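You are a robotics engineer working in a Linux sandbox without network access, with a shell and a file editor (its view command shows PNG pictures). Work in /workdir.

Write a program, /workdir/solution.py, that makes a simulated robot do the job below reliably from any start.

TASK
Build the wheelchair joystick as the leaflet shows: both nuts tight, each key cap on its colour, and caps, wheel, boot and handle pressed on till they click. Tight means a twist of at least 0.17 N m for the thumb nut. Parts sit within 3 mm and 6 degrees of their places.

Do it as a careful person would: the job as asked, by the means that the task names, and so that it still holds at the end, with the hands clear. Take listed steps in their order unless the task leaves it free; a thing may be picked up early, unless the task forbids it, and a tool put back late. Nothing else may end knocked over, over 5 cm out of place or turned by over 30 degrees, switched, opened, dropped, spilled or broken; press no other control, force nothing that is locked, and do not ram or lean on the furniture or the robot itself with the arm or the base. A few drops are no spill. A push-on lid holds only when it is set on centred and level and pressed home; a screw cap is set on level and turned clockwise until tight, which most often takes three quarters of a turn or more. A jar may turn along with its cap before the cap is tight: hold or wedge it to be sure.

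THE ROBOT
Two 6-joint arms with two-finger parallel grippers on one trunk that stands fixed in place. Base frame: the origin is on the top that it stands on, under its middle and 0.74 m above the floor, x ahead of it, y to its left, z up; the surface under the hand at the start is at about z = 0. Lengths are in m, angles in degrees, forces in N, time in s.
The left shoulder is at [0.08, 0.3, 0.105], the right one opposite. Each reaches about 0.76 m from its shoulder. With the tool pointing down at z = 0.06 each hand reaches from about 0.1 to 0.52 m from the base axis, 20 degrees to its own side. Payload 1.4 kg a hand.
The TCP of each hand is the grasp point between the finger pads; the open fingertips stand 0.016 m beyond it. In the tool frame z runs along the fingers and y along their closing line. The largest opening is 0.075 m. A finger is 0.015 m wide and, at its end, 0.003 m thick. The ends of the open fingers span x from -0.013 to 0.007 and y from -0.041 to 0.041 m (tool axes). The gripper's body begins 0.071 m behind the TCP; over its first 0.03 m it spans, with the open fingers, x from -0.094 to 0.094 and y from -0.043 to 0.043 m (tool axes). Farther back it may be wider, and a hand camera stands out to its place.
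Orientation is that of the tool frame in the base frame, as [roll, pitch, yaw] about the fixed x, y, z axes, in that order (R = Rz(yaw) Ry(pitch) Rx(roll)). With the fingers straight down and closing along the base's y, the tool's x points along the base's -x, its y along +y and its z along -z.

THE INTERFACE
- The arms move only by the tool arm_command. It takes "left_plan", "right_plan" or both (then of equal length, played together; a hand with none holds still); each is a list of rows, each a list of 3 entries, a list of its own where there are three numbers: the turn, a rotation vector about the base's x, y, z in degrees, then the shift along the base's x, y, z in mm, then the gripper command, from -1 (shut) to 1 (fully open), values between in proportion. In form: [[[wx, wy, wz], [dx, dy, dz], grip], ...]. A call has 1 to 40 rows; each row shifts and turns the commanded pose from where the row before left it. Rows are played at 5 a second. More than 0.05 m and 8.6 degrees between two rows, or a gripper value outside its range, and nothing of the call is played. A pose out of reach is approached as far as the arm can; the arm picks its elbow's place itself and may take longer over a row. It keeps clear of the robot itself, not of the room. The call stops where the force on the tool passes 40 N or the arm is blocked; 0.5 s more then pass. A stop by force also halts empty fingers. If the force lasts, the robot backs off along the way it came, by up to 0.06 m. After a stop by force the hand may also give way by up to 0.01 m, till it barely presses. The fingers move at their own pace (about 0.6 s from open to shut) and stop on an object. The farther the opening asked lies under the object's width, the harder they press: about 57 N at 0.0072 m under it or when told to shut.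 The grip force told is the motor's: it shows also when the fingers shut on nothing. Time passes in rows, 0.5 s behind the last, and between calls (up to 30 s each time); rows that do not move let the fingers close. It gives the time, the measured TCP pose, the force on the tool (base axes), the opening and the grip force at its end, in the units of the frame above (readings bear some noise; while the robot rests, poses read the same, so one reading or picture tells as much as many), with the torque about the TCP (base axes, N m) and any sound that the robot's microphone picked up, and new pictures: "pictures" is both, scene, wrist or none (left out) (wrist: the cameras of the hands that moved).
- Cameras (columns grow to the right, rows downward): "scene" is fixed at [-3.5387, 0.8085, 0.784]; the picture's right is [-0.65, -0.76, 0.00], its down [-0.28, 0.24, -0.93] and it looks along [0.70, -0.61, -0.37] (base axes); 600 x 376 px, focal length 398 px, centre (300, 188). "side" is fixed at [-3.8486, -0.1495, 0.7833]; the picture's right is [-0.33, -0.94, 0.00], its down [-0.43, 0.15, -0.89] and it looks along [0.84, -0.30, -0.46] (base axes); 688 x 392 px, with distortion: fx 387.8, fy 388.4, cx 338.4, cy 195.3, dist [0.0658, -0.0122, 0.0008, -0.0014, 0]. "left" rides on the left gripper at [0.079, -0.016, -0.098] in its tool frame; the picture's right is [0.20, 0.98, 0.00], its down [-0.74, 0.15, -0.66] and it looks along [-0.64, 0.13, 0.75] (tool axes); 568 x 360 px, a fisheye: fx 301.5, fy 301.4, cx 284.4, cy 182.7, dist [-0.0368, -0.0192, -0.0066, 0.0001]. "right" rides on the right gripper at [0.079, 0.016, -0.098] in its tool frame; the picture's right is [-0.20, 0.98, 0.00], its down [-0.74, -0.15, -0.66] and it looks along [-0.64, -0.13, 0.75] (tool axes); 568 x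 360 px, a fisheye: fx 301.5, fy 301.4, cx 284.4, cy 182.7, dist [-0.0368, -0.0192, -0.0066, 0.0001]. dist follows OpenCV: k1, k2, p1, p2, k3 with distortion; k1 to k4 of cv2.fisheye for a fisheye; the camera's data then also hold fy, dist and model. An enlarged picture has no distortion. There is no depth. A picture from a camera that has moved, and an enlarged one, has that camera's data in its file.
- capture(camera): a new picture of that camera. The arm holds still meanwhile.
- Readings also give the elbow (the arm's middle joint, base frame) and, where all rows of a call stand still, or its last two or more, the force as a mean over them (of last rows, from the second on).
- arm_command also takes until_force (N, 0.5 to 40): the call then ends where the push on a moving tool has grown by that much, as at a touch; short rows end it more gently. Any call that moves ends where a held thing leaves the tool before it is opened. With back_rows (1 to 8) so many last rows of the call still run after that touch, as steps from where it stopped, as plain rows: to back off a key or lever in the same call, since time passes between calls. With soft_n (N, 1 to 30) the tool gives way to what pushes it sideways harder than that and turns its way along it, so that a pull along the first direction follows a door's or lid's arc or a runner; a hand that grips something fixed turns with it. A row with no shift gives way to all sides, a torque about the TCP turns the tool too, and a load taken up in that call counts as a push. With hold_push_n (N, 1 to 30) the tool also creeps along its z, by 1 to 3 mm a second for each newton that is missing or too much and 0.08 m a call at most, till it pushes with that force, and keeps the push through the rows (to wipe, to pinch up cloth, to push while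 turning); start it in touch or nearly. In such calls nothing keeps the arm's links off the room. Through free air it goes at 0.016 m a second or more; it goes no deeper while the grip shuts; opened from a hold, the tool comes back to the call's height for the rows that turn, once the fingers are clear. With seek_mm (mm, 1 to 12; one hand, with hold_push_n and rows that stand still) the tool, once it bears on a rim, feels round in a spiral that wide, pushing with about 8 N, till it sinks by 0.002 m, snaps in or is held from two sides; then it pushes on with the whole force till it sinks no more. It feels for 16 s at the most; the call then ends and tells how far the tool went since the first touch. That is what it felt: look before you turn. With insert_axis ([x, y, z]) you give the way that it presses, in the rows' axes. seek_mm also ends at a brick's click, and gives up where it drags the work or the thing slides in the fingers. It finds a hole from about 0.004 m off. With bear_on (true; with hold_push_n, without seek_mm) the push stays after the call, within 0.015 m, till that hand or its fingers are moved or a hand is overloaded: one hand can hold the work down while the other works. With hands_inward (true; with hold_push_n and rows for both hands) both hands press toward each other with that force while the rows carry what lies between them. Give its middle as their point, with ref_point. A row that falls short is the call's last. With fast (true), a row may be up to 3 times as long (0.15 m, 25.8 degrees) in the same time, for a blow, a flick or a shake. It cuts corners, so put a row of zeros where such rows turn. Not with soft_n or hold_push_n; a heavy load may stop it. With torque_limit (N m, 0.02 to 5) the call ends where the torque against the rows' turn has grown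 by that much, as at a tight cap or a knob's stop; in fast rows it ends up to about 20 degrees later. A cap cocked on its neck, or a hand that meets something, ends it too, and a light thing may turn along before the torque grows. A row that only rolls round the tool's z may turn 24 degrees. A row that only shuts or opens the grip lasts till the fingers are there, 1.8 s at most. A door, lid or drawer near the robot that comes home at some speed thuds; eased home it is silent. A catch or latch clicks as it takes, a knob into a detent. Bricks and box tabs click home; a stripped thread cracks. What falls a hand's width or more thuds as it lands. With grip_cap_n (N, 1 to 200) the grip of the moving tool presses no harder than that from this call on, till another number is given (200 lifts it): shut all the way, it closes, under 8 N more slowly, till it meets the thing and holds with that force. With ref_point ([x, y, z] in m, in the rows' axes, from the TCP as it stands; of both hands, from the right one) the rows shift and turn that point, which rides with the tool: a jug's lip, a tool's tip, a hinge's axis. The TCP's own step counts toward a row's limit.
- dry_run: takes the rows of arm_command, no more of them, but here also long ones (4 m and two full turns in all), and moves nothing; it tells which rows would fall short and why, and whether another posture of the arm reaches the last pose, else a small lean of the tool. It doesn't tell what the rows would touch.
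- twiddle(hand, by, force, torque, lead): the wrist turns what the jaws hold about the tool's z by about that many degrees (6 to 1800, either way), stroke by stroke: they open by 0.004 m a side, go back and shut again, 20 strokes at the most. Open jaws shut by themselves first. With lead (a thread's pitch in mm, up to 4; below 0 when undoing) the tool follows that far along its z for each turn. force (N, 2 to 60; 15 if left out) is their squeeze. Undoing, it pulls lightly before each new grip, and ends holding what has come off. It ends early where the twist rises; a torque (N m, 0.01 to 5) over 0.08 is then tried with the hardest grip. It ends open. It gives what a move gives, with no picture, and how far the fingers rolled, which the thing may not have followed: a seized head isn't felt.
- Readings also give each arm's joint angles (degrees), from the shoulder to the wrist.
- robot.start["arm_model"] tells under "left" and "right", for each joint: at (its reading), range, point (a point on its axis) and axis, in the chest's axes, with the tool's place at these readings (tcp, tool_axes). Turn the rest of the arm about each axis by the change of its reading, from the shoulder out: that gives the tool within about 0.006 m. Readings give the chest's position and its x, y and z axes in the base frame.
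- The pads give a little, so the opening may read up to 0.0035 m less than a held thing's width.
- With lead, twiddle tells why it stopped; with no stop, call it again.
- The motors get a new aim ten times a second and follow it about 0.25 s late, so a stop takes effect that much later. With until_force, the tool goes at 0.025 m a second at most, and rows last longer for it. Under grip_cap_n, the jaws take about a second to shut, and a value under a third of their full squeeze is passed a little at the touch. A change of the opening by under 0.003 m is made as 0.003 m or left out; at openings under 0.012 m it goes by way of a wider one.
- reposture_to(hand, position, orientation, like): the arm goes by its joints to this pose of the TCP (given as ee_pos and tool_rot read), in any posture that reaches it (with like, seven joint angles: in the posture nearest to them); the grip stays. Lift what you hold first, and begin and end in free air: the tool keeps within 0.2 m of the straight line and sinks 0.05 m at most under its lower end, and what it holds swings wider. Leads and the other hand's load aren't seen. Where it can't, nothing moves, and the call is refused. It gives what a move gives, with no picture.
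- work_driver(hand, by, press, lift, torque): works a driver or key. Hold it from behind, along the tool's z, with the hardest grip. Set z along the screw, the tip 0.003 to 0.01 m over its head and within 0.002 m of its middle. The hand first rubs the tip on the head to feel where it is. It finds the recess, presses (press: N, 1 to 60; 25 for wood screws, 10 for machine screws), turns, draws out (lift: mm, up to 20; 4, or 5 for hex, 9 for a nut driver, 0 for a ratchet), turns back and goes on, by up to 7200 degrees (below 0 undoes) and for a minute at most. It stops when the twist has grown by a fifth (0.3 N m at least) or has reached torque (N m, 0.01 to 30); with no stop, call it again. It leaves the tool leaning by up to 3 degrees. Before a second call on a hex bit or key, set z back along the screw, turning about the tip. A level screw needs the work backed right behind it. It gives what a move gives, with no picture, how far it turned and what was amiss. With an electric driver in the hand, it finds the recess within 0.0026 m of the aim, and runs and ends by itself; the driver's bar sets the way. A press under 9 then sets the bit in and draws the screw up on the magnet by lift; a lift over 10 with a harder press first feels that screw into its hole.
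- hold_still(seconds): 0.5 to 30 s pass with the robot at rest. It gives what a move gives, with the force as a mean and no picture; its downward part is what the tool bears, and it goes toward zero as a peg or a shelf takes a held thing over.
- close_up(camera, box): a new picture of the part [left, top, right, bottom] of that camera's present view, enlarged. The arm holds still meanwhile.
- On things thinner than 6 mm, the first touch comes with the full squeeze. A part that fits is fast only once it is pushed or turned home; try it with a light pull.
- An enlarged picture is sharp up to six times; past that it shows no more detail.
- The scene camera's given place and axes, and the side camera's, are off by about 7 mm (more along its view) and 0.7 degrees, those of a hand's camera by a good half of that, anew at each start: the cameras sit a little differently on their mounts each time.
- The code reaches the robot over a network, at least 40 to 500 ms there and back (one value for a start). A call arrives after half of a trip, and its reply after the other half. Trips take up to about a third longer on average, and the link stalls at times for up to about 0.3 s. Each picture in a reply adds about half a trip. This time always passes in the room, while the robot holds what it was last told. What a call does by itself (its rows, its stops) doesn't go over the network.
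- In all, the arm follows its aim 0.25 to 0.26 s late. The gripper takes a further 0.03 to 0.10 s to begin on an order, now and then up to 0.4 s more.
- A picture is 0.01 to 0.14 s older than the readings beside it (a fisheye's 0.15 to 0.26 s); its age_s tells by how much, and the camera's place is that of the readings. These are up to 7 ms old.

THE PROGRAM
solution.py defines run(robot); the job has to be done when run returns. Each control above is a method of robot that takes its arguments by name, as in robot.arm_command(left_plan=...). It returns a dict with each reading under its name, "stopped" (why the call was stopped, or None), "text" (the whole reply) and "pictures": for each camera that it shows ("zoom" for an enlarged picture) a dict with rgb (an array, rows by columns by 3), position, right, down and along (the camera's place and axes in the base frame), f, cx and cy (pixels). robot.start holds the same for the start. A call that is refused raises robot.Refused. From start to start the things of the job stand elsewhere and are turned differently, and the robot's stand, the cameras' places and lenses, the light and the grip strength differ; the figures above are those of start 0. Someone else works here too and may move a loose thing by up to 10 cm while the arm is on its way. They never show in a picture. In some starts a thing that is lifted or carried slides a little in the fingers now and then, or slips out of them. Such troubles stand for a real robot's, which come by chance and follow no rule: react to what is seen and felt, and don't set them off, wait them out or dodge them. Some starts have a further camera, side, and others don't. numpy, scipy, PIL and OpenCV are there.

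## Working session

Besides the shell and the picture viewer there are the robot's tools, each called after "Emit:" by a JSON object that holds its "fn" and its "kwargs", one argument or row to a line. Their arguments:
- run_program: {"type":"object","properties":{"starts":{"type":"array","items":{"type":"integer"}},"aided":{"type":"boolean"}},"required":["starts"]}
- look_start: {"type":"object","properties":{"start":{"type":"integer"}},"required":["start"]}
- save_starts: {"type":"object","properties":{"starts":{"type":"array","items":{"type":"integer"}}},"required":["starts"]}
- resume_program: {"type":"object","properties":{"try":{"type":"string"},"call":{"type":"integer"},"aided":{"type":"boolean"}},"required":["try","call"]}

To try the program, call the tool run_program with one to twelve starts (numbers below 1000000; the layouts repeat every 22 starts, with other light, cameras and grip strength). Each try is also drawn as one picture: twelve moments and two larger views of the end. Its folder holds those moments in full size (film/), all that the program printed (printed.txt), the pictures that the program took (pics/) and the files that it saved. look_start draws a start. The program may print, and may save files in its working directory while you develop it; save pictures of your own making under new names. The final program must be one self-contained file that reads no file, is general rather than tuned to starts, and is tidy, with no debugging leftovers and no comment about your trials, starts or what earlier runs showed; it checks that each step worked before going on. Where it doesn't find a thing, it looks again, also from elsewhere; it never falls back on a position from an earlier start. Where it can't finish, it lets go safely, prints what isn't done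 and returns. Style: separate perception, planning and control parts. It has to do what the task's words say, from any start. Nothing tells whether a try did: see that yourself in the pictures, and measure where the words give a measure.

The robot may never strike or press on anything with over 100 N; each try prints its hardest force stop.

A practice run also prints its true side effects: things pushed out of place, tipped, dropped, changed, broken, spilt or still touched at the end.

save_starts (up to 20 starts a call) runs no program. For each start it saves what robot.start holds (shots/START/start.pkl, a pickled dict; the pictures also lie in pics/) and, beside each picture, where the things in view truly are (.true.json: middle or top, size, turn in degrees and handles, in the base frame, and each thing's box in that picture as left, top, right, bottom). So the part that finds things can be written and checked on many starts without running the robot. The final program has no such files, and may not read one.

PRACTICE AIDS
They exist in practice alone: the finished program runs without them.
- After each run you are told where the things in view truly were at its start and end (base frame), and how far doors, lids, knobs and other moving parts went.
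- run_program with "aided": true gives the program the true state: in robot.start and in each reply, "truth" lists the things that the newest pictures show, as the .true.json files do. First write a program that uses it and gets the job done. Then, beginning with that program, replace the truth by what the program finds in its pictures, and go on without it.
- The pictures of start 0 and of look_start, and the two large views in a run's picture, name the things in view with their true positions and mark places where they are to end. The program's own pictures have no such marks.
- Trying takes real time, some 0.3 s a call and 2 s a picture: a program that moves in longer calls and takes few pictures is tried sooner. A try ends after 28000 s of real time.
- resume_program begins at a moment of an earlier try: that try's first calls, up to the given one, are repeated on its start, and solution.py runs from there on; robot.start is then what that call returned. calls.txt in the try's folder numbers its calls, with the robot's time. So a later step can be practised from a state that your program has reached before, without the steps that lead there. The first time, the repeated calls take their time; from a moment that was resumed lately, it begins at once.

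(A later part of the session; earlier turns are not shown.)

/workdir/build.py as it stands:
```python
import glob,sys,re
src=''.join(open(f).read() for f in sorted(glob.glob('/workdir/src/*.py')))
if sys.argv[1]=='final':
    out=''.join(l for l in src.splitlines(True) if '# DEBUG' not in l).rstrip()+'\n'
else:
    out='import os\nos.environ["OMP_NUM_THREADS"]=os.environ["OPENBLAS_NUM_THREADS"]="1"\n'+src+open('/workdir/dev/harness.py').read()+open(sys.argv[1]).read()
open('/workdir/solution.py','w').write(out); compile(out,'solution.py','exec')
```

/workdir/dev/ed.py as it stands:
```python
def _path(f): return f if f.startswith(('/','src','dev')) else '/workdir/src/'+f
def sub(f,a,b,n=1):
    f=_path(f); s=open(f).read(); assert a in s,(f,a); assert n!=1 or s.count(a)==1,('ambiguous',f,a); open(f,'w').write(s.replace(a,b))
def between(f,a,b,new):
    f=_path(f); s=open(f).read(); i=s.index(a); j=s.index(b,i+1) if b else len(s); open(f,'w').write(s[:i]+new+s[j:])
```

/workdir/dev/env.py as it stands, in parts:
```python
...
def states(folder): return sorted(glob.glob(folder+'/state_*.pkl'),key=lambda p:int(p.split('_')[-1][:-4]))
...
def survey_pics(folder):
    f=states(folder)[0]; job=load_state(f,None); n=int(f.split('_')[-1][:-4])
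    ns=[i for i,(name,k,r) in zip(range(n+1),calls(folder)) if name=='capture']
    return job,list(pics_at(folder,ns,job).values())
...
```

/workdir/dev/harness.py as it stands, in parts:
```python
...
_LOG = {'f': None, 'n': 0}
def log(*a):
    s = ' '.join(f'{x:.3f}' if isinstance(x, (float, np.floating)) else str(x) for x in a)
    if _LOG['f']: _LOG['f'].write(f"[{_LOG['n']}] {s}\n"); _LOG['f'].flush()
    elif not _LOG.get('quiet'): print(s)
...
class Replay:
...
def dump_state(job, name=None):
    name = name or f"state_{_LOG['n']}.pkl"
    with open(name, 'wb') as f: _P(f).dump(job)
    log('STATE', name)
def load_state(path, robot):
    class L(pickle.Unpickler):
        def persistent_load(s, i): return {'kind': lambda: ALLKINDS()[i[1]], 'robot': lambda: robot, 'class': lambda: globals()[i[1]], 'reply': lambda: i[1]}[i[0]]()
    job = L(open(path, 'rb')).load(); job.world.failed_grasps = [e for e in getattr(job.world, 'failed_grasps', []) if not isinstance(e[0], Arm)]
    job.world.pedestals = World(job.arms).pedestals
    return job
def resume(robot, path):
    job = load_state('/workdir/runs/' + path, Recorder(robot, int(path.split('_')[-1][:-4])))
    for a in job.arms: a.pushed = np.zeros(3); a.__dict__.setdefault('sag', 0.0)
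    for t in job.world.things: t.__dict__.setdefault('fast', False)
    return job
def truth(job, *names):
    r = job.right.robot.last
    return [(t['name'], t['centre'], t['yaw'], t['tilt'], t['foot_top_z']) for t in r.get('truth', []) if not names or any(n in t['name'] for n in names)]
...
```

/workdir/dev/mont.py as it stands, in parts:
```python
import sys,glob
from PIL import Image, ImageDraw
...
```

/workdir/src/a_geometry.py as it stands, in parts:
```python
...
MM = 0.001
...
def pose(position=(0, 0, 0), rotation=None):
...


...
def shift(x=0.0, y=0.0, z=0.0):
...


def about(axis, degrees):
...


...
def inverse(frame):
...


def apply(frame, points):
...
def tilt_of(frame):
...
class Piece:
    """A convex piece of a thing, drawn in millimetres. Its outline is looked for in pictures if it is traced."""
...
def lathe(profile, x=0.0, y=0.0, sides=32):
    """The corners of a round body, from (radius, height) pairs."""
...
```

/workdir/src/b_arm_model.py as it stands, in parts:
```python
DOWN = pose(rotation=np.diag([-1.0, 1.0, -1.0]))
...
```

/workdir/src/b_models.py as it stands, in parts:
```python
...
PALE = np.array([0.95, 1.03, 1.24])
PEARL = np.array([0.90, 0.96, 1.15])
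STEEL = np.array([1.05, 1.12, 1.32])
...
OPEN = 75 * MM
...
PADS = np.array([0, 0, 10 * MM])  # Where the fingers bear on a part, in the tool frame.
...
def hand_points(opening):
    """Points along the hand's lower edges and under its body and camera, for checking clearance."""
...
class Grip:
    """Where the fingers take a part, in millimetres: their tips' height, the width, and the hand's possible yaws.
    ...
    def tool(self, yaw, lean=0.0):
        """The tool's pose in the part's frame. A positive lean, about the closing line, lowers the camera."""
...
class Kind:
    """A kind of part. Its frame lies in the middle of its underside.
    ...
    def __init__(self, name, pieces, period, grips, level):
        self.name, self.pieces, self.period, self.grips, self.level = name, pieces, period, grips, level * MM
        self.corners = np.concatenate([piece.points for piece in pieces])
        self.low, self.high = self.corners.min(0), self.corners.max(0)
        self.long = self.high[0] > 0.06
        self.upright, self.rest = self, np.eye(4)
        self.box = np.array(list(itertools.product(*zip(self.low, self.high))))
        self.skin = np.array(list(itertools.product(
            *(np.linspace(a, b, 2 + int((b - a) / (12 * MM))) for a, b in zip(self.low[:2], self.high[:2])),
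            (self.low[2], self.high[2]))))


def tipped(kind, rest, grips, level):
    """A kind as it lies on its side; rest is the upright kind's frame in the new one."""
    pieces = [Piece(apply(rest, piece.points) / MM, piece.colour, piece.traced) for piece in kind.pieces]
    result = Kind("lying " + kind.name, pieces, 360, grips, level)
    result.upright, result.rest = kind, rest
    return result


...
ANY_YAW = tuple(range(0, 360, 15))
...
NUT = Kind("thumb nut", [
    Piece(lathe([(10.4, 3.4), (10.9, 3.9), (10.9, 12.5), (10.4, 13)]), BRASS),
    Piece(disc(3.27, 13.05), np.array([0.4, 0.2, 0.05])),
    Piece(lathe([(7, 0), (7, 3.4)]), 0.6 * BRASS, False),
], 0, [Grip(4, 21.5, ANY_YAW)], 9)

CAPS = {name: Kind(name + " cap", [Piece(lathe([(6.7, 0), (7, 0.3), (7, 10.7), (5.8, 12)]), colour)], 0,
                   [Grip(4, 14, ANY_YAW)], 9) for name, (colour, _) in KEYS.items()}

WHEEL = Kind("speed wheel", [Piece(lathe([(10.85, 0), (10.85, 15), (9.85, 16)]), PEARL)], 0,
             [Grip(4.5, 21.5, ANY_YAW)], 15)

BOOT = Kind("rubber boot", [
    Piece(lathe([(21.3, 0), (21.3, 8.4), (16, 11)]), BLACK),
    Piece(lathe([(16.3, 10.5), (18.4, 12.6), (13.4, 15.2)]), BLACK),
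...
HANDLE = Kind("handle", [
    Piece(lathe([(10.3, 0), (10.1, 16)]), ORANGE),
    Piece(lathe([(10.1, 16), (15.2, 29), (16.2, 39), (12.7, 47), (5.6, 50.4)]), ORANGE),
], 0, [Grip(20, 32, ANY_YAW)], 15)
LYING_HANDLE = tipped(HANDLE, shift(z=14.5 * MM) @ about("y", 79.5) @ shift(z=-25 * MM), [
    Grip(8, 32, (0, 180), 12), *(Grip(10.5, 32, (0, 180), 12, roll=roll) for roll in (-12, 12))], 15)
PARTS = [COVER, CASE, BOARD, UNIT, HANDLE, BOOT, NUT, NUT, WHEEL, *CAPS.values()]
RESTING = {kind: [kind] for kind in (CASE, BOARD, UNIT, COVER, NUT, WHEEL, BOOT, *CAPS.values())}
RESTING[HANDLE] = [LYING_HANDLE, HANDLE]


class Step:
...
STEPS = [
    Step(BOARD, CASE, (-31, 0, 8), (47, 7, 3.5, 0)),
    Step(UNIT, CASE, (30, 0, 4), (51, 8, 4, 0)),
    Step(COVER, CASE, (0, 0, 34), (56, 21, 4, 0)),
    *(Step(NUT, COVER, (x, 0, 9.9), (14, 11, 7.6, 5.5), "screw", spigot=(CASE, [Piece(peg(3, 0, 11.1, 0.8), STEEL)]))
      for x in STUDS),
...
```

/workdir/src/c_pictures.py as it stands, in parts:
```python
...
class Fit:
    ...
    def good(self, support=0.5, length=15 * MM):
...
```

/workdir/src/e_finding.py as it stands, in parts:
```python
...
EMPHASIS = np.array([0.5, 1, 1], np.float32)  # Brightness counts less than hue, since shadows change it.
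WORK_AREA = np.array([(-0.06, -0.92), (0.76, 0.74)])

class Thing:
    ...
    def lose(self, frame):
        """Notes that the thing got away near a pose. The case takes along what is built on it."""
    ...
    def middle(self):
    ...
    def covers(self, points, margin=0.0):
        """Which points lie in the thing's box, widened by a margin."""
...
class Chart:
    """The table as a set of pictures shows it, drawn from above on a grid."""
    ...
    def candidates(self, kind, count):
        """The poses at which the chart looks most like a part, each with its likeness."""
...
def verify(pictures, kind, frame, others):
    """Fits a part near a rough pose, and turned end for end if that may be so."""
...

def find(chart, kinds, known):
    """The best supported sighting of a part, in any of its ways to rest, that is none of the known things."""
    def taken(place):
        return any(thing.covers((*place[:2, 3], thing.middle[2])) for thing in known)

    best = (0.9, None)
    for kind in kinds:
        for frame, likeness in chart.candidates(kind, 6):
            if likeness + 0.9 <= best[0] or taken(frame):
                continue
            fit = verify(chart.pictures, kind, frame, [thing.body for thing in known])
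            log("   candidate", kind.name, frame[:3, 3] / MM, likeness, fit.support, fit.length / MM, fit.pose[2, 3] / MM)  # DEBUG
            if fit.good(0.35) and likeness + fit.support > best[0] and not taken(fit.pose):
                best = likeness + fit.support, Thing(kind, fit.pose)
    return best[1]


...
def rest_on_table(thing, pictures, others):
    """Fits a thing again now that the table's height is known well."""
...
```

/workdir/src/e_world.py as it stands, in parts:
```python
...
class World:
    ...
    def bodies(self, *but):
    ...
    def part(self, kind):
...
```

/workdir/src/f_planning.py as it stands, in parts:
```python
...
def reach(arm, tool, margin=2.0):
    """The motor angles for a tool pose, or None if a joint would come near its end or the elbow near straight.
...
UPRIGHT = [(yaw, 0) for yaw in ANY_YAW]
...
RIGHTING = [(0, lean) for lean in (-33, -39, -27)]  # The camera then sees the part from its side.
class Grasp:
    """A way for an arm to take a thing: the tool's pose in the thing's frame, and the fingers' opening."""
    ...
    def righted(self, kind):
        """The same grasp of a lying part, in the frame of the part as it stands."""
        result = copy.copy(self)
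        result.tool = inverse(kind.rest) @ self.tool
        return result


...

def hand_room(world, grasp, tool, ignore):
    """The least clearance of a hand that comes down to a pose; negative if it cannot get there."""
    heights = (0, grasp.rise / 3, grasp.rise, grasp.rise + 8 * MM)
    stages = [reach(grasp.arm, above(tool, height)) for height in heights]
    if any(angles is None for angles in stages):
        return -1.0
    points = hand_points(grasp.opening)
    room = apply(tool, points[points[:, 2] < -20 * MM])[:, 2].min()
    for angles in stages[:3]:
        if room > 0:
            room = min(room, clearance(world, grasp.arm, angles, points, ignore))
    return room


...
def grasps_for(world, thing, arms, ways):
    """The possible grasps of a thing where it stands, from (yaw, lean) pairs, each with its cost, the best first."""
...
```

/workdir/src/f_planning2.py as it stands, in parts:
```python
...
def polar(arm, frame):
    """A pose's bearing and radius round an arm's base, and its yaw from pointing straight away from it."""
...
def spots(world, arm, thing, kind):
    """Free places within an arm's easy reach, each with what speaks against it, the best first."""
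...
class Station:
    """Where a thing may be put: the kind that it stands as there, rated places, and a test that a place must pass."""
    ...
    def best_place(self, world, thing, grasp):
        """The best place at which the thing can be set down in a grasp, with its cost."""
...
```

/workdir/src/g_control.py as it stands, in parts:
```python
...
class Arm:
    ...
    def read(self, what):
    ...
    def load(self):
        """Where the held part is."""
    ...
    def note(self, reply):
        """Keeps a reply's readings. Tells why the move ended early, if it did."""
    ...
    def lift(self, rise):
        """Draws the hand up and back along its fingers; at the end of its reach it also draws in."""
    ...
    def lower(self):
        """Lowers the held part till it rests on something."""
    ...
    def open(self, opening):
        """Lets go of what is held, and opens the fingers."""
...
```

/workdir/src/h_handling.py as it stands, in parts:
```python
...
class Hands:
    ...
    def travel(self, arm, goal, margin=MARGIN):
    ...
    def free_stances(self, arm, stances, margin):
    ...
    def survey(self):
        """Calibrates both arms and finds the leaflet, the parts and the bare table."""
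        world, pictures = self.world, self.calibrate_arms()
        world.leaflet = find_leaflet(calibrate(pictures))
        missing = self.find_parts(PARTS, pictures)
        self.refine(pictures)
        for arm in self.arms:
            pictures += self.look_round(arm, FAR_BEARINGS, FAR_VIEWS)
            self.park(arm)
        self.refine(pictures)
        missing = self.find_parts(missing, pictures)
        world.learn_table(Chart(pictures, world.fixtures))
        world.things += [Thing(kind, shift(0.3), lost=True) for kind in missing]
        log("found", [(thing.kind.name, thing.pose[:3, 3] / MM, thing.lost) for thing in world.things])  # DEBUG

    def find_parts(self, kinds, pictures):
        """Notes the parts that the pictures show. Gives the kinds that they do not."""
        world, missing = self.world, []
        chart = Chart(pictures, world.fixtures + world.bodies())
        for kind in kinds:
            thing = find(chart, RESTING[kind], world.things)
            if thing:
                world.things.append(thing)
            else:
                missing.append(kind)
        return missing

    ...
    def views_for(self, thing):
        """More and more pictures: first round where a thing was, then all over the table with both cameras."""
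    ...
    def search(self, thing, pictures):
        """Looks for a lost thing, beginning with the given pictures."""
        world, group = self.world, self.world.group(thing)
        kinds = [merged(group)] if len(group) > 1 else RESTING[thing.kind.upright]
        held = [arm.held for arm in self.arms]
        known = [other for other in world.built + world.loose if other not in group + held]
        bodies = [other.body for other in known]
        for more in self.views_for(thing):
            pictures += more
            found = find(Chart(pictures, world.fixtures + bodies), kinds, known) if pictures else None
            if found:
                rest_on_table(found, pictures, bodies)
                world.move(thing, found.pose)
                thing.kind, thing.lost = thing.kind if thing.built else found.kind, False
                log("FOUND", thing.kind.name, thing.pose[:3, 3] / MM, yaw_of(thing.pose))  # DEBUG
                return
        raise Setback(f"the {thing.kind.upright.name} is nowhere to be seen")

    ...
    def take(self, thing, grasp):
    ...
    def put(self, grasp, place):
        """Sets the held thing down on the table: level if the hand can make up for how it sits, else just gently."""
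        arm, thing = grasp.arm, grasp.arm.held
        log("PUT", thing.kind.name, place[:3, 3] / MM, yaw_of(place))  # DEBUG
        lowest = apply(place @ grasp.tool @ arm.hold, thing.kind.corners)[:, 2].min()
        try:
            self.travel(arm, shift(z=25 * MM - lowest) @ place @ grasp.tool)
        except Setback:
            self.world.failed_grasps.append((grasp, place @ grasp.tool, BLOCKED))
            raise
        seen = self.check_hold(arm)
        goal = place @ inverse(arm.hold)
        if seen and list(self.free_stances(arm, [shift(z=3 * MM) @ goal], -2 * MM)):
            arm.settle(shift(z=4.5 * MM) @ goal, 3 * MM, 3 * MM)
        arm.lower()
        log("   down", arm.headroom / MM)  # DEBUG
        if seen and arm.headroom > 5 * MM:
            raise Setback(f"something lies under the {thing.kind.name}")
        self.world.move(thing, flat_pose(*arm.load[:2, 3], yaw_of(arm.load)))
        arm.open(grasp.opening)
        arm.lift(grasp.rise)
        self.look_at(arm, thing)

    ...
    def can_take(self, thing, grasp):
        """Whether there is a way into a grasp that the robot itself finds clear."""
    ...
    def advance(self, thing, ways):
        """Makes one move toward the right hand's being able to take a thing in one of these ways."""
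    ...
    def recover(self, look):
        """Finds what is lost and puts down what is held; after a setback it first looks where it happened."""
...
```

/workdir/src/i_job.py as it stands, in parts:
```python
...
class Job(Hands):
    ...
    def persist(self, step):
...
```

View /tmp/a.png

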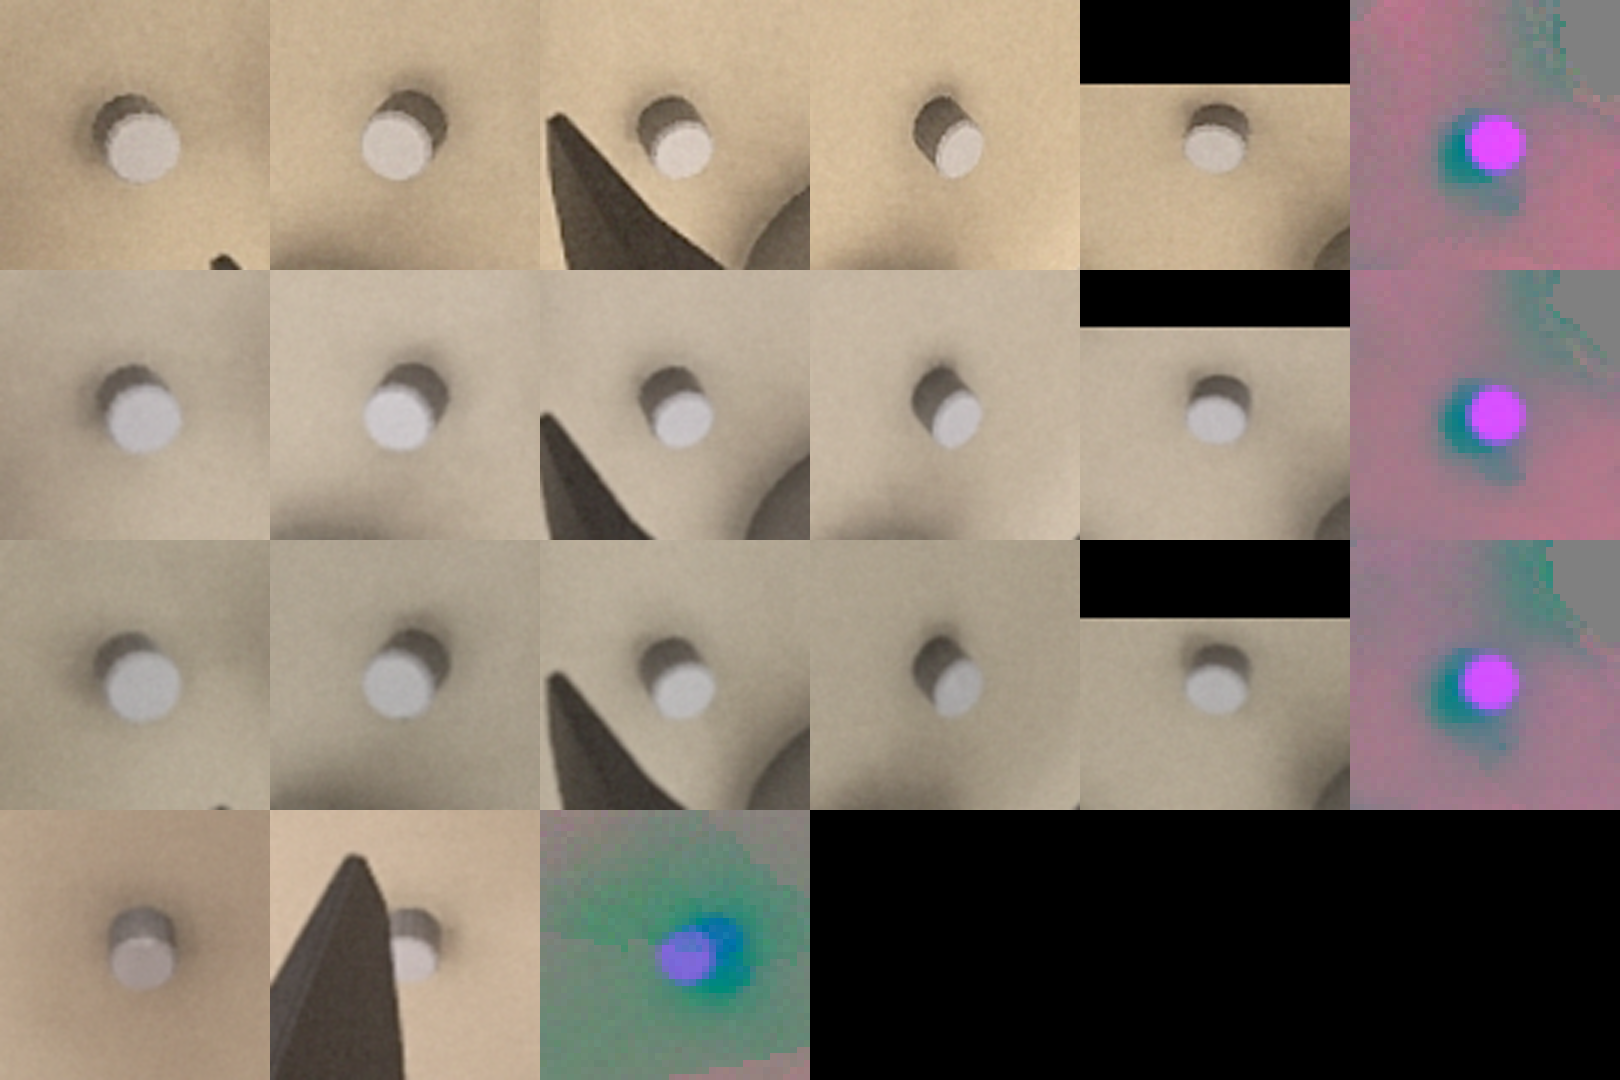

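```bash
cd /workdir; cat > /tmp/t18.py <<'E'
exec(open('/workdir/dev/env.py').read())
_LOG['quiet']=True
def wheel(side,top): return Kind("speed wheel", [Piece(lathe([(10.85, 0), (10.85, 15)]), side*PEARL),Piece(lathe([(10.85, 15), (9.85, 16)]), top*PEARL)], 0,[Grip(4.5, 21.5, ANY_YAW)], 15)
V=[WHEEL,wheel(.65,1.0),wheel(.65,1.12),wheel(.78,1.12)]
ds=sorted(glob.glob('/workdir/runs/03[5-7]*')+glob.glob('/workdir/runs/040*'))[int(sys.argv[1])::2]
for d in ds:
    job,pics=survey_pics(d); w=job.world
    t=w.part(WHEEL); pl=t.pose[:2,3] if not t.lost else np.array([.067,-.083])
    known=[x for x in w.things if x is not t]
    ch=Chart(pics,w.fixtures); row=[]
    for k in V:
        tr,fa=(0,0),(0,0)
        for fr,like in ch.candidates(k,6):
            if any(x.covers((*fr[:2,3],x.middle[2])) for x in known): continue
            fit=verify(pics,k,fr,[x.body for x in known])
            if np.linalg.norm(fr[:2,3]-pl)<0.012: tr=max(tr,(like,fit.support),key=sum)
            elif fit.good(0.35): fa=max(fa,(like,fit.support),key=sum)
        row.append('%.2f+%.2f (%.2f)'%(*tr,sum(fa)))
    print(d[-11:],' | '.join(row),flush=True)
E
(timeout 560 python3 /tmp/t18.py 0 > /tmp/o0 & timeout 560 python3 /tmp/t18.py 1 > /tmp/o1; wait); cat /tmp/o0 /tmp/o1
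```

```text
035_start13 0.84+0.60 (0.00) | 0.84+0.94 (0.00) | 0.92+0.93 (0.00) | 0.92+0.95 (0.00)
035_start16 0.88+0.76 (0.00) | 0.88+0.97 (0.00) | 0.96+0.96 (0.00) | 0.96+0.96 (0.00)
035_start19 0.74+0.69 (0.00) | 0.74+0.89 (0.00) | 0.91+0.88 (0.00) | 0.91+0.88 (0.00)
/035_start3 0.79+0.59 (0.00) | 0.79+0.85 (0.00) | 0.91+0.80 (0.00) | 0.91+0.84 (0.00)
/035_start4 0.85+0.73 (0.00) | 0.85+0.90 (0.00) | 0.92+0.88 (0.00) | 0.92+0.92 (0.00)
/035_start7 0.70+0.54 (0.00) | 0.70+0.75 (0.00) | 0.86+0.74 (0.00) | 0.86+0.75 (0.00)
036_start22 0.78+0.76 (0.00) | 0.78+0.84 (0.00) | 0.91+0.81 (0.00) | 0.91+0.83 (0.00)
036_start24 0.71+0.62 (0.00) | 0.71+0.78 (0.00) | 0.87+0.79 (0.00) | 0.87+0.81 (0.00)
036_start28 0.71+0.52 (0.00) | 0.71+0.90 (0.00) | 0.87+0.89 (0.00) | 0.87+0.88 (0.00)
036_start33 0.81+0.58 (0.00) | 0.81+0.83 (0.00) | 0.93+0.80 (0.00) | 0.93+0.81 (0.00)
036_start37 0.58+0.44 (0.00) | 0.58+0.93 (0.00) | 0.81+0.91 (0.00) | 0.81+0.90 (0.00)
036_start40 0.84+0.69 (0.00) | 0.84+0.84 (0.00) | 0.94+0.85 (0.00) | 0.94+0.85 (0.00)
037_start25 0.81+0.59 (0.00) | 0.81+0.79 (0.00) | 0.92+0.77 (0.00) | 0.92+0.78 (0.00)
037_start29 0.73+0.62 (0.00) | 0.73+0.75 (0.00) | 0.89+0.74 (0.00) | 0.89+0.73 (0.00)
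037_start35 0.77+0.76 (0.00) | 0.77+0.91 (0.00) | 0.90+0.91 (0.00) | 0.90+0.90 (0.00)
037_start38 0.82+0.63 (0.00) | 0.82+0.92 (0.00) | 0.92+0.94 (0.00) | 0.92+0.95 (0.00)
037_start46 0.72+0.64 (0.00) | 0.72+0.84 (0.00) | 0.89+0.83 (0.00) | 0.89+0.83 (0.00)
037_start50 0.73+0.66 (0.00) | 0.73+0.87 (0.00) | 0.89+0.88 (0.00) | 0.89+0.87 (0.00)
040_start45 0.79+0.60 (0.00) | 0.79+0.93 (0.00) | 0.91+0.93 (0.00) | 0.91+0.93 (0.00)
040_start48 0.83+0.64 (0.00) | 0.83+0.91 (0.00) | 0.90+0.88 (0.00) | 0.90+0.85 (0.00)
040_start52 0.79+0.47 (0.00) | 0.79+0.80 (0.00) | 0.85+0.80 (0.76) | 0.85+0.79 (0.00)
040_start54 0.84+0.74 (0.00) | 0.84+0.89 (0.00) | 0.94+0.87 (0.00) | 0.94+0.88 (0.00)
040_start56 0.85+0.69 (0.00) | 0.85+0.93 (0.00) | 0.94+0.93 (0.00) | 0.94+0.91 (0.00)
040_start59 0.39+0.51 (0.00) | 0.39+0.91 (0.00) | 0.71+0.87 (0.00) | 0.71+0.87 (0.00)
035_start15 0.61+0.45 (0.00) | 0.61+0.92 (0.00) | 0.84+0.88 (0.00) | 0.84+0.87 (0.00)
035_start17 0.83+0.54 (0.00) | 0.83+0.66 (0.00) | 0.90+0.62 (0.00) | 0.90+0.70 (0.00)
/035_start2 0.76+0.61 (0.00) | 0.76+0.68 (0.00) | 0.92+0.67 (0.00) | 0.92+0.67 (0.00)
035_start31 0.79+0.76 (0.00) | 0.79+0.94 (0.00) | 0.90+0.94 (0.00) | 0.90+0.94 (0.00)
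/035_start6 0.78+0.54 (0.00) | 0.78+0.77 (0.00) | 0.90+0.75 (0.00) | 0.90+0.78 (0.00)
/035_start8 0.84+0.49 (0.00) | 0.84+0.69 (0.00) | 0.85+0.66 (0.00) | 0.85+0.67 (0.72)
036_start23 0.82+0.60 (0.00) | 0.82+0.85 (0.00) | 0.92+0.85 (0.00) | 0.92+0.86 (0.00)
036_start27 0.60+0.63 (0.00) | 0.60+0.89 (0.00) | 0.82+0.90 (0.00) | 0.82+0.88 (0.00)
036_start32 0.73+0.64 (0.00) | 0.73+0.84 (0.00) | 0.87+0.81 (0.00) | 0.87+0.82 (0.00)
036_start34 0.85+0.61 (0.00) | 0.85+0.90 (0.00) | 0.93+0.89 (0.76) | 0.93+0.89 (0.76)
036_start39 0.83+0.63 (0.00) | 0.83+0.61 (0.00) | 0.93+0.65 (0.00) | 0.93+0.64 (0.00)
036_start41 0.75+0.77 (0.00) | 0.75+0.94 (0.00) | 0.91+0.93 (0.00) | 0.91+0.92 (0.00)
037_start26 0.83+0.68 (0.00) | 0.83+0.87 (0.00) | 0.90+0.88 (0.00) | 0.90+0.87 (0.00)
037_start30 0.77+0.47 (0.78) | 0.77+0.74 (0.82) | 0.77+0.73 (0.84) | 0.77+0.70 (0.90)
037_start36 0.79+0.70 (0.00) | 0.79+0.88 (0.00) | 0.91+0.87 (0.00) | 0.91+0.85 (0.00)
037_start44 0.80+0.54 (0.00) | 0.80+0.80 (0.00) | 0.93+0.80 (0.00) | 0.93+0.82 (0.00)
037_start49 0.56+0.54 (0.00) | 0.56+0.84 (0.00) | 0.81+0.82 (0.00) | 0.81+0.82 (0.00)
037_start61 0.83+0.44 (0.00) | 0.83+0.88 (0.00) | 0.91+0.84 (0.00) | 0.91+0.81 (0.00)
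040_start47 0.80+0.55 (0.00) | 0.80+0.84 (0.00) | 0.92+0.84 (0.00) | 0.92+0.85 (0.00)
040_start51 0.79+0.53 (0.00) | 0.79+0.77 (0.00) | 0.90+0.75 (0.00) | 0.90+0.76 (0.00)
040_start53 0.74+0.56 (0.00) | 0.74+0.80 (0.00) | 0.86+0.78 (0.00) | 0.86+0.83 (0.66)
040_start55 0.81+0.57 (0.00) | 0.81+0.84 (0.00) | 0.94+0.83 (0.00) | 0.94+0.82 (0.00)
040_start57 0.85+0.68 (0.00) | 0.85+0.94 (0.00) | 0.93+0.92 (0.00) | 0.93+0.95 (0.00)
040_start71 0.67+0.66 (0.00) | 0.67+0.88 (0.00) | 0.88+0.86 (0.00) | 0.88+0.87 (0.00)
```

```bash
cd /workdir; cat > /tmp/t19.py <<'E'
exec(open('/workdir/dev/env.py').read())
_LOG['quiet']=True
NEW=[Piece(lathe([(10.85, 0), (10.85, 15)]), 0.75*PEARL),Piece(lathe([(10.85, 15), (9.85, 16)]), 1.12*PEARL)]
old=fit_outline; out=[]
def fit_outline(pictures,pieces,prior,spread,others=(),searches=(4*MM,2*MM,1*MM,.6*MM),pivot=None):
    f=old(pictures,pieces,prior,spread,others,searches,pivot)
    if pieces is WHEEL.pieces and searches[-1]<1*MM:
        g=old(pictures,NEW,prior,spread,others,searches,pivot)
        out.append('%.2f/%.2f>%.2f/%.2f(%.1f,%.1f)'%(f.support,f.weakest,g.support,g.weakest,np.linalg.norm((g.pose-f.pose)[:2,3])/MM,(g.pose-f.pose)[2,3]/MM))
    return f
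for d in sorted(glob.glob('/workdir/runs/040*')+glob.glob('/workdir/runs/037*'))[int(sys.argv[1])::2]:
    S=states(d)
    if len(S)<10: continue
    n=int(S[8].split('_')[-1][:-4]); r=Replay(d)
    for _ in range(n): pickle.load(r.f)
    job=load_state(S[8],r); out.clear()
    try: job.persist(STEPS[8])
    except Exception as e: out.append(str(e)[:20])
    print(d[-7:],' '.join(out[:9]),flush=True)
E
(timeout 560 python3 /tmp/t19.py 0 > /tmp/o0 & timeout 560 python3 /tmp/t19.py 1 > /tmp/o1; wait); cat /tmp/o0 /tmp/o1
```

```text
start25 0.97/0.95>0.88/0.82(0.1,-0.1) 0.87/0.72>0.78/0.57(0.1,0.0) 0.72/0.45>0.65/0.50(0.0,0.1) 0.72/0.45>0.65/0.50(0.0,0.1) 0.70/0.43>0.64/0.48(0.0,0.1) 0.59/0.41>0.08/0.04(0.4,-6.0) 0.08/0.04>0.52/0.52(0.2,-3.3) 0.90/0.77>0.78/0.57(0.1,0.1) 0.84/0.64>0.91/0.84(0.0,-0.0)
start29 0.97/0.95>0.91/0.89(0.1,-0.1) 0.78/0.64>0.71/0.45(0.0,0.0) 0.79/0.61>0.84/0.63(0.1,0.1) 0.79/0.61>0.84/0.63(0.1,0.1) 0.80/0.61>0.84/0.63(0.1,0.1) 0.19/0.04>0.18/0.06(0.4,-2.1) 0.14/0.02>0.54/0.55(0.1,-6.3) 0.88/0.75>0.87/0.71(0.0,0.1) 0.58/0.46>0.90/0.80(0.3,-0.0)
start35 0.91/0.87>0.85/0.76(0.1,-0.0) 0.74/0.66>0.72/0.56(0.0,0.0) 0.87/0.76>0.81/0.65(0.1,-0.0) 0.95/0.90>0.88/0.75(0.1,-0.0) 0.80/0.64>1.00/1.00(0.1,0.0)
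start38 0.93/0.91>0.91/0.83(0.1,-0.1) 0.72/0.57>0.63/0.42(0.0,0.0) 0.74/0.63>0.78/0.63(0.0,0.1) 0.74/0.63>0.78/0.63(0.0,0.1) 0.74/0.63>0.78/0.63(0.0,0.1) 0.26/0.13>0.19/0.08(0.1,-1.5) 0.24/0.15>0.54/0.51(0.0,-5.4) 0.89/0.79>0.79/0.58(0.1,0.0) 0.74/0.65>0.97/0.93(0.2,0.0)
start46 0.94/0.92>0.80/0.71(0.0,0.0) 0.83/0.74>0.83/0.68(0.1,-0.0) 0.77/0.53>0.79/0.51(0.0,0.0) 0.77/0.53>0.79/0.51(0.0,0.0) 0.78/0.53>0.79/0.51(0.0,0.0) 0.20/0.14>0.12/0.08(0.3,-7.9) 0.16/0.12>0.64/0.60(0.4,-4.2) 0.90/0.74>0.89/0.66(0.1,-0.0) 0.63/0.42>0.93/0.87(0.2,-0.0)
start50 0.96/0.94>0.90/0.88(0.1,-0.0) 0.86/0.82>0.80/0.63(0.0,-0.0) 0.86/0.78>0.87/0.79(0.0,0.1) 0.97/0.90>1.00/1.00(0.1,-0.0) 0.64/0.47>0.97/0.94(0.2,-0.0)
start45 0.98/0.96>0.97/0.96(0.1,-0.1) 0.76/0.64>0.74/0.52(0.0,0.0) 0.76/0.64>0.73/0.60(0.0,0.0) 0.76/0.64>0.73/0.60(0.0,0.0) 0.76/0.64>0.74/0.61(0.0,0.0) 0.23/0.12>0.12/0.06(0.1,-2.1) 0.24/0.14>0.44/0.43(0.1,-7.3) 0.91/0.83>0.84/0.68(0.0,0.1) 0.92/0.81>1.00/1.00(0.2,0.0)
start48 0.98/0.97>0.82/0.68(0.1,-0.0) 0.75/0.56>0.76/0.51(0.1,0.0) 0.78/0.70>0.80/0.69(0.1,0.0) 0.78/0.70>0.80/0.69(0.1,0.0) 0.78/0.70>0.80/0.68(0.1,0.0) 0.27/0.09>0.13/0.06(0.2,-6.1) 0.17/0.07>0.54/0.49(0.2,-4.0) 0.91/0.82>0.87/0.79(0.1,0.0) 0.59/0.42>0.90/0.79(0.1,0.0)
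start52 0.94/0.91>0.84/0.75(0.2,0.0) 0.79/0.65>0.82/0.64(0.1,0.0) 0.73/0.61>0.82/0.63(0.0,0.0) 0.73/0.61>0.82/0.63(0.0,0.0) 0.73/0.61>0.82/0.62(0.0,-0.0) 0.28/0.13>0.16/0.08(0.0,-3.4) 0.20/0.11>0.46/0.44(0.1,-5.5) 0.97/0.94>0.92/0.83(0.1,0.0) 0.70/0.55>0.97/0.94(0.1,0.0)
start54 0.97/0.95>0.90/0.83(0.1,0.0) 0.82/0.70>0.75/0.56(0.2,0.0) 0.86/0.77>0.87/0.72(0.1,-0.0) 0.90/0.88>0.86/0.70(0.1,-0.1) 0.56/0.45>0.97/0.93(0.3,-0.0)
start56 0.97/0.95>0.81/0.66(0.0,-0.0) 0.84/0.76>0.71/0.47(0.1,0.0) 0.82/0.64>0.80/0.55(0.1,0.1) 0.87/0.66>0.92/0.79(0.0,0.1) 0.86/0.72>0.93/0.86(0.0,-0.0)
start59 0.95/0.90>0.96/0.94(0.0,0.0) 0.67/0.57>0.72/0.68(0.0,0.0) 0.58/0.55>0.51/0.39(0.1,-0.2) 0.58/0.55>0.51/0.39(0.1,-0.2) 0.61/0.58>0.51/0.41(0.1,-0.2) 0.60/0.57>0.54/0.46(0.1,-0.1) 0.64/0.61>0.53/0.46(0.1,-0.3) 0.96/0.93>0.87/0.78(0.1,0.0) 0.89/0.86>0.81/0.68(0.1,0.1)
start26 0.96/0.92>0.86/0.82(0.0,-0.0) 0.90/0.87>0.75/0.66(0.2,0.0) 0.81/0.71>0.85/0.77(0.0,0.2) 0.92/0.83>0.83/0.67(0.0,0.2) 0.68/0.45>1.00/1.00(0.1,-0.0)
start30 0.91/0.82>0.90/0.83(0.2,0.1) 0.88/0.78>0.81/0.70(0.1,0.0) 0.82/0.72>0.80/0.73(0.0,-0.0) 0.93/0.88>0.77/0.57(0.1,-0.0) 0.92/0.82>0.97/0.93(0.2,0.1)
start36 0.86/0.81>0.82/0.66(0.0,-0.0) 0.73/0.58>0.69/0.51(0.0,0.0) 0.75/0.61>0.83/0.64(0.0,0.0) 0.75/0.61>0.83/0.64(0.0,0.0) 0.74/0.61>0.83/0.64(0.0,0.0) 0.19/0.14>0.13/0.04(0.1,-0.5) 0.19/0.14>0.54/0.50(0.4,-7.6) 0.91/0.82>0.85/0.68(0.0,-0.1) 0.72/0.52>0.97/0.93(0.1,-0.0)
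start44 0.96/0.93>0.79/0.70(0.0,-0.1) 0.75/0.54>0.78/0.56(0.1,-0.0) 0.82/0.68>0.81/0.59(0.1,-0.0) 0.84/0.74>0.86/0.71(0.0,-0.1) 0.63/0.46>0.80/0.64(0.5,0.0)
start61 0.93/0.91>0.84/0.77(0.1,-0.0) 0.76/0.56>0.78/0.55(0.0,0.0) 0.83/0.68>0.85/0.67(0.1,-0.0) 0.88/0.75>0.93/0.83(0.0,-0.1) 0.63/0.45>0.94/0.90(0.2,-0.1)
start47 0.94/0.92>0.85/0.72(0.1,0.0) 0.69/0.45>0.65/0.33(0.1,0.0) 0.67/0.51>0.52/0.40(0.1,-0.0) 0.67/0.51>0.52/0.40(0.1,-0.0) 0.67/0.51>0.53/0.40(0.1,-0.0) 0.10/0.09>0.09/0.06(0.2,0.1) 0.10/0.09>0.47/0.45(0.0,-7.8) 0.86/0.66>0.78/0.52(0.1,0.1) 0.86/0.75>1.00/1.00(0.1,0.1)
start51 0.96/0.93>0.91/0.88(0.1,-0.1) 0.71/0.52>0.72/0.49(0.2,0.0) 0.73/0.50>0.76/0.46(0.1,0.1) 0.73/0.50>0.76/0.46(0.1,0.1) 0.73/0.49>0.76/0.46(0.1,0.1) 0.28/0.13>0.13/0.07(0.6,-2.9) 0.10/0.04>0.53/0.55(0.1,-6.8) 0.86/0.74>0.87/0.73(0.1,-0.1) 0.49/0.41>0.97/0.94(0.1,-0.0)
start53 0.94/0.92>0.84/0.71(0.1,-0.0) 0.86/0.78>0.84/0.67(0.1,-0.0) 0.68/0.65>0.73/0.61(0.1,0.0) 0.68/0.65>0.73/0.61(0.1,0.0) 0.68/0.65>0.74/0.61(0.1,0.0) 0.16/0.11>0.09/0.05(0.1,-0.9) 0.17/0.12>0.41/0.36(0.0,-6.8) 0.93/0.80>1.00/1.00(0.0,0.1) 0.64/0.46>0.97/0.94(0.2,-0.0)
start55 0.94/0.91>0.85/0.71(0.1,0.0) 0.67/0.47>0.52/0.28(0.1,0.0) 0.67/0.45>0.68/0.41(0.1,-0.0) 0.67/0.45>0.68/0.41(0.1,-0.0) 0.68/0.45>0.68/0.41(0.1,-0.0) 0.68/0.46>0.14/0.07(0.1,-6.8) 0.23/0.11>0.54/0.56(0.3,-4.1) 0.83/0.69>0.72/0.53(0.0,0.1) 0.75/0.56>0.94/0.86(0.2,-0.0)
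start57 0.96/0.93>0.96/0.95(0.0,-0.0) 0.79/0.74>0.78/0.61(0.0,-0.0) 0.93/0.89>0.88/0.78(0.0,0.1) 0.97/0.94>0.92/0.84(0.1,-0.0) 0.74/0.65>0.97/0.92(0.0,0.0)
start71 0.97/0.94>0.93/0.92(0.1,-0.0) 0.82/0.73>0.75/0.54(0.1,0.0) 0.81/0.66>0.81/0.64(0.0,-0.1) 0.86/0.76>0.85/0.65(0.0,-0.1) 0.65/0.48>1.00/1.00(0.1,0.1)
```

```bash
cd /workdir; python3 - <<'E'
exec(open('/workdir/dev/ed.py').read())
sub('b_models.py','''WHEEL = Kind("speed wheel", [Piece(lathe([(10.85, 0), (10.85, 15), (9.85, 16)]), PEARL)], 0,
             [Grip(4.5, 21.5, ANY_YAW)], 15)
''','''WHEEL = Kind("speed wheel", [
    Piece(lathe([(10.85, 0), (10.85, 15)]), 0.7 * PEARL),
    Piece(lathe([(10.85, 15), (9.85, 16)]), PEARL),
], 0, [Grip(4.5, 21.5, ANY_YAW)], 15)
''')
sub('b_models.py','PEARL = np.array([0.90, 0.96, 1.15])','PEARL = np.array([1.00, 1.07, 1.28])')
sub('b_models.py','''        self.upright, self.rest = self, np.eye(4)
''','''        self.upright, self.rest, self.slack = self, np.eye(4), 0
''')
sub('b_models.py','''def tipped(kind, rest, grips, level):
    """A kind as it lies on its side; rest is the upright kind's frame in the new one."""
''','''def tipped(kind, rest, grips, level, slack=0):
    """A kind as it lies on its side; rest is the upright kind's frame in the new one.

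    Let go so many degrees of slack short of upright, it still comes to stand.
    """
''')
sub('b_models.py','''    result.upright, result.rest = kind, rest
''','''    result.upright, result.rest, result.slack = kind, rest, slack
''')
sub('b_models.py','''], 0, [Grip(4, 21.5, ANY_YAW)], 9)

CAPS''','''], 0, [Grip(4, 21.5, ANY_YAW)], 9)
LYING_NUT = tipped(NUT, shift(z=10.9 * MM) @ about("y", 90) @ shift(z=-8.2 * MM), [Grip(4, 21.5, (0, 180))], 11, 22)

CAPS''')
sub('b_models.py','''RESTING[HANDLE] = [LYING_HANDLE, HANDLE]
''','''RESTING[HANDLE] = [LYING_HANDLE, HANDLE]
FALLEN = {**RESTING, NUT: [NUT, LYING_NUT]}
''')
sub('f_planning.py','''        result.tool = inverse(kind.rest) @ self.tool
''','''        result.tool = inverse(kind.rest) @ self.tool @ pose(PADS) @ about("y", kind.slack) @ pose(-PADS)
''')
sub('f_planning.py','''def hand_room(world, grasp, tool, ignore):''','''def table_gap(tool, opening):
    """How high over the table the hand is, its fingertips aside."""
    points = hand_points(opening)
    return apply(tool, points[points[:, 2] < -20 * MM])[:, 2].min()


def hand_room(world, grasp, tool, ignore):''')
sub('f_planning.py','''    points = hand_points(grasp.opening)
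    room = apply(tool, points[points[:, 2] < -20 * MM])[:, 2].min()
    for angles in stages[:3]:''','''    points, room = hand_points(grasp.opening), table_gap(tool, grasp.opening)
    for angles in stages[:3]:''')
sub('h_handling.py','''        if seen and list(self.free_stances(arm, [shift(z=3 * MM) @ goal], -2 * MM)):
''','''        if seen and table_gap(goal, arm.width) > 0 and list(self.free_stances(arm, [shift(z=3 * MM) @ goal], -2 * MM)):
''')
sub('h_handling.py','RESTING[thing.kind.upright]','FALLEN[thing.kind.upright]')
sub('e_finding.py','''def find(chart, kinds, known):
    """The best supported sighting of a part, in any of its ways to rest, that is none of the known things."""
''','''def find(chart, kinds, known, least):
    """The best sighting of a part, in any of its ways to rest, that is none of the known things.

    Its likeness and the support of its outline have to add up to more than the least.
    """
''')
sub('e_finding.py','best = (0.9, None)','best = (least, None)')
sub('e_finding.py','''WORK_AREA = ''','''SURE, LIKELY = 1.25, 0.9  # What a sighting must score at first, and once the whole table has been seen.
WORK_AREA = ''')
sub('h_handling.py','self.find_parts(PARTS, pictures)','self.find_parts(PARTS, pictures, SURE)')
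sub('h_handling.py','''        missing = self.find_parts(missing, pictures)
''','''        known = len(world.things)
        missing = self.find_parts(missing, pictures, LIKELY)
        for thing in world.things[known:]:
            rest_on_table(thing, pictures, world.bodies(thing))
''')
sub('h_handling.py','def find_parts(self, kinds, pictures):','def find_parts(self, kinds, pictures, least):')
sub('h_handling.py','find(chart, RESTING[kind], world.things)','find(chart, RESTING[kind], world.things, least)')
sub('h_handling.py','''        for more in self.views_for(thing):
''','''        for more, least in zip(self.views_for(thing), np.linspace(SURE, LIKELY, 6)):
''')
sub('h_handling.py','kinds, known) if pictures','kinds, known, least) if pictures')
E
cat > /tmp/t20.py <<'E'
exec(open('/workdir/dev/env.py').read())
for k in (LYING_NUT,LYING_HANDLE):
  for _,lean in RIGHTING:
    g=Grasp(None,k,k.grips[0],0,lean); r=g.righted(k)
    hold=inverse(g.tool)@k.rest; load=r.tool@hold; low=apply(load,k.upright.corners)[:,2].min(); t=shift(z=-low)@r.tool
    print(k.name,lean,'pick gap',table_gap(g.tool,g.opening)/MM,'lean',tilt_of(r.tool@DOWN),'part tilt',tilt_of(load),'low',low/MM,'gap',table_gap(t,g.opening)/MM,'tips',apply(t,hand_points(0.02))[:,2].min()/MM, table_gap(r.tool,g.opening)/MM)
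E
python3 /tmp/t20.py; grep -n "PEARL" src/*
```

```text
lying thumb nut -33 pick gap 11.424022403075607 lean 35.0 part tilt 21.999999999999996 low -2.5495496548164414 gap 20.56237365140917 tips 2.393178770976216 18.01282399659273
lying thumb nut -39 pick gap -0.08856095622560706 lean 29.000000000000007 part tilt 22.000000000000014 low -2.60159768118932 gap 34.039451641986076 tips 2.6450217168749215 31.437853960796748
lying thumb nut -27 pick gap 22.855266619352175 lean 41.00000000000001 part tilt 21.999999999999996 low -2.4634367865183 gap 6.943719465734875 tips 2.198825131238629 4.4802826792165735
lying handle -33 pick gap 15.424022403075607 lean 46.49999999999999 part tilt 0.0 low -7.97177583550962e-15 gap 21.034694995210554 tips 21.034694995210554 21.034694995210547
lying handle -39 pick gap 3.911439043774393 lean 40.500000000000014 part tilt 8.537736462515939e-07 low 1.3734005396753902e-14 gap 34.56086113026927 tips 28.693252700503812 34.56086113026928
lying handle -27 pick gap 26.85526661935218 lean 52.5 part tilt 8.537736462515939e-07 low 6.695984516894647e-15 gap 7.668268561305334 tips 7.668268561305334 7.668268561305341
src/b_models.py:11:PEARL = np.array([1.00, 1.07, 1.28])
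src/b_models.py:155:    Piece(lathe([(10.85, 0), (10.85, 15)]), 0.7 * PEARL),
src/b_models.py:156:    Piece(lathe([(10.85, 15), (9.85, 16)]), PEARL),
```

```bash
cd /workdir; cat > /tmp/x_drop.py <<'E'
def run(robot):
    job = resume(robot, '040_start57/state_139.pkl'); w=job.world; arm=job.right; rng=np.random.default_rng(1)
    t=min([t for t in w.things if t.kind is NUT],key=lambda t:polar(arm,t.pose)[1]); res=[]
    def truth_at(p): return min(arm.robot.truth['thumb nut'],key=lambda e:np.linalg.norm(e[0][:2]-p[:2,3]/MM))
    for k in range(9):
        try:
            job.recover(look=False)
            if k%3!=2 and k:
                g=next(g for _,g in grasps_for(w,t,[arm],[(y,35) for y in ANY_YAW]) if job.can_take(t,g))
                job.take(t,g)
                g2=Grasp(arm,NUT,NUT.grips[0],g.yaw,-34)
                sp=spots(w,arm,t,NUT); sp=[(c+rng.uniform(0,3),f) for c,f in sp]; sp.sort(key=lambda e:e[0])
                place=Station(NUT,sp).best_place(w,t,g2)[1]
                job.travel(arm,shift(z=26*MM)@place@g2.tool); arm.lower(); arm.open(g.opening); arm.lift(0.05)
            else:
                g=next(g for _,g in grasps_for(w,t,[arm],UPRIGHT) if job.can_take(t,g))
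                job.take(t,g)
                st=Station(NUT,spots(w,arm,t,NUT)); place=st.best_place(w,t,g)[1]
                goal=shift(z=26*MM)@place@g.tool
                a=rng.uniform(0,6.28); d=np.array([np.cos(a),np.sin(a),0])
                job.travel(arm,pose(-d*0.05)@goal)
                path=[arm.linkage.tool(reach(arm,pose(d*s)@goal,0.0)) for s in np.arange(-0.032,0.06,0.018)]
                rows=arm.rows(path)
                for r in rows[1:]: r[2]=2*g.opening/OPEN-1
                arm.held=None; arm.opening=g.opening
                r=arm.robot.arm_command(right_plan=rows); arm.aim=path[-1]; arm.note(r); arm.lift(0.05)
            t.lose(place); job.recover(look=True)
            res.append([k,truth_at(t.pose)[2],t.kind.name])
            for _ in range(6):
                if t.kind is NUT: break
                try: job.advance(t,UPRIGHT)
                except Setback as s: res[-1].append(str(s)); log('SETBACK',s); job.recover(look=True)
                res[-1]+=[truth_at(t.pose)[2],t.kind.name]
        except Setback as s: res.append(str(s)); log('SETBACK',s); job.recover(look=True)
        except Exception: traceback.print_exc(); break
        print(res[-1])
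    dump_state(job)
E
python3 build.py /tmp/x_drop.py
```

```text
(no output)
```

Emit:
{"fn": "resume_program", "kwargs": {
  "try": "040_start57",
  "call": 139,
  "aided": true
}}

```text
start 57: the program ran to its end; ended at 946 s after 319 calls; force stops 0; side effects: none; picture: runs/042_start57/film.png
truly, at the start (base frame, m): joystick case middle [0.184, 0.01, 0.028], turned 1.0 degrees; stick unit middle [0.281, -0.1, 0.043], turned -95.0 degrees; circuit board middle [0.377, -0.008, 0.01], turned 17.0 degrees; joystick cover middle [0.262, 0.163, 0.01], turned 49.0 degrees; thumb nut middle [0.322, -0.237, 0.007], turned -3.0 degrees; thumb nut middle [0.436, -0.314, 0.007], turned -4.0 degrees; key cap middle [0.225, -0.148, 0.006], turned 70.0 degrees; key cap middle [0.239, -0.285, 0.006], turned 163.0 degrees; speed wheel middle [0.389, -0.099, 0.008], turned 124.0 degrees; rubber boot middle [0.363, -0.163, 0.013], turned 15.0 degrees; stick handle middle [0.256, -0.198, 0.014], turned 80.0 degrees; calculator middle [0.64, 0.4, 0.01], turned -98.0 degrees; joystick leaflet middle [0.589, -0.028, 0.133], turned -84.0 degrees; ruler middle [0.66, -0.47, 0.002], turned -82.0 degrees
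truly, at the end (base frame, m): joystick case middle [0.184, 0.01, 0.028], turned 1.0 degrees; stick unit middle [0.281, -0.1, 0.043], turned -95.0 degrees; circuit board middle [0.377, -0.008, 0.01], turned 17.0 degrees; joystick cover middle [0.262, 0.163, 0.01], turned 49.0 degrees; thumb nut middle [0.278, -0.444, 0.007], turned 151.0 degrees; thumb nut middle [0.436, -0.314, 0.007], turned -4.0 degrees; key cap middle [0.136, -0.078, 0.006], turned 158.0 degrees; key cap middle [0.225, -0.148, 0.006], turned 70.0 degrees; key cap middle [0.239, -0.285, 0.006], turned 163.0 degrees; speed wheel middle [0.389, -0.099, 0.008], turned 124.0 degrees; rubber boot middle [0.363, -0.163, 0.013], turned 15.0 degrees; stick handle middle [0.256, -0.198, 0.014], turned 80.0 degrees; target ball middle [0.233, 0.792, 0.035], turned -90.0 degrees
[0, 0, 'thumb nut']
[1, 0, 'thumb nut']
[2, 0, 'thumb nut']
[3, 0, 'thumb nut']
[4, 0, 'thumb nut']
[5, 0, 'thumb nut']
[6, 0, 'thumb nut']
[7, 0, 'thumb nut']
[8, 0, 'thumb nut']
```

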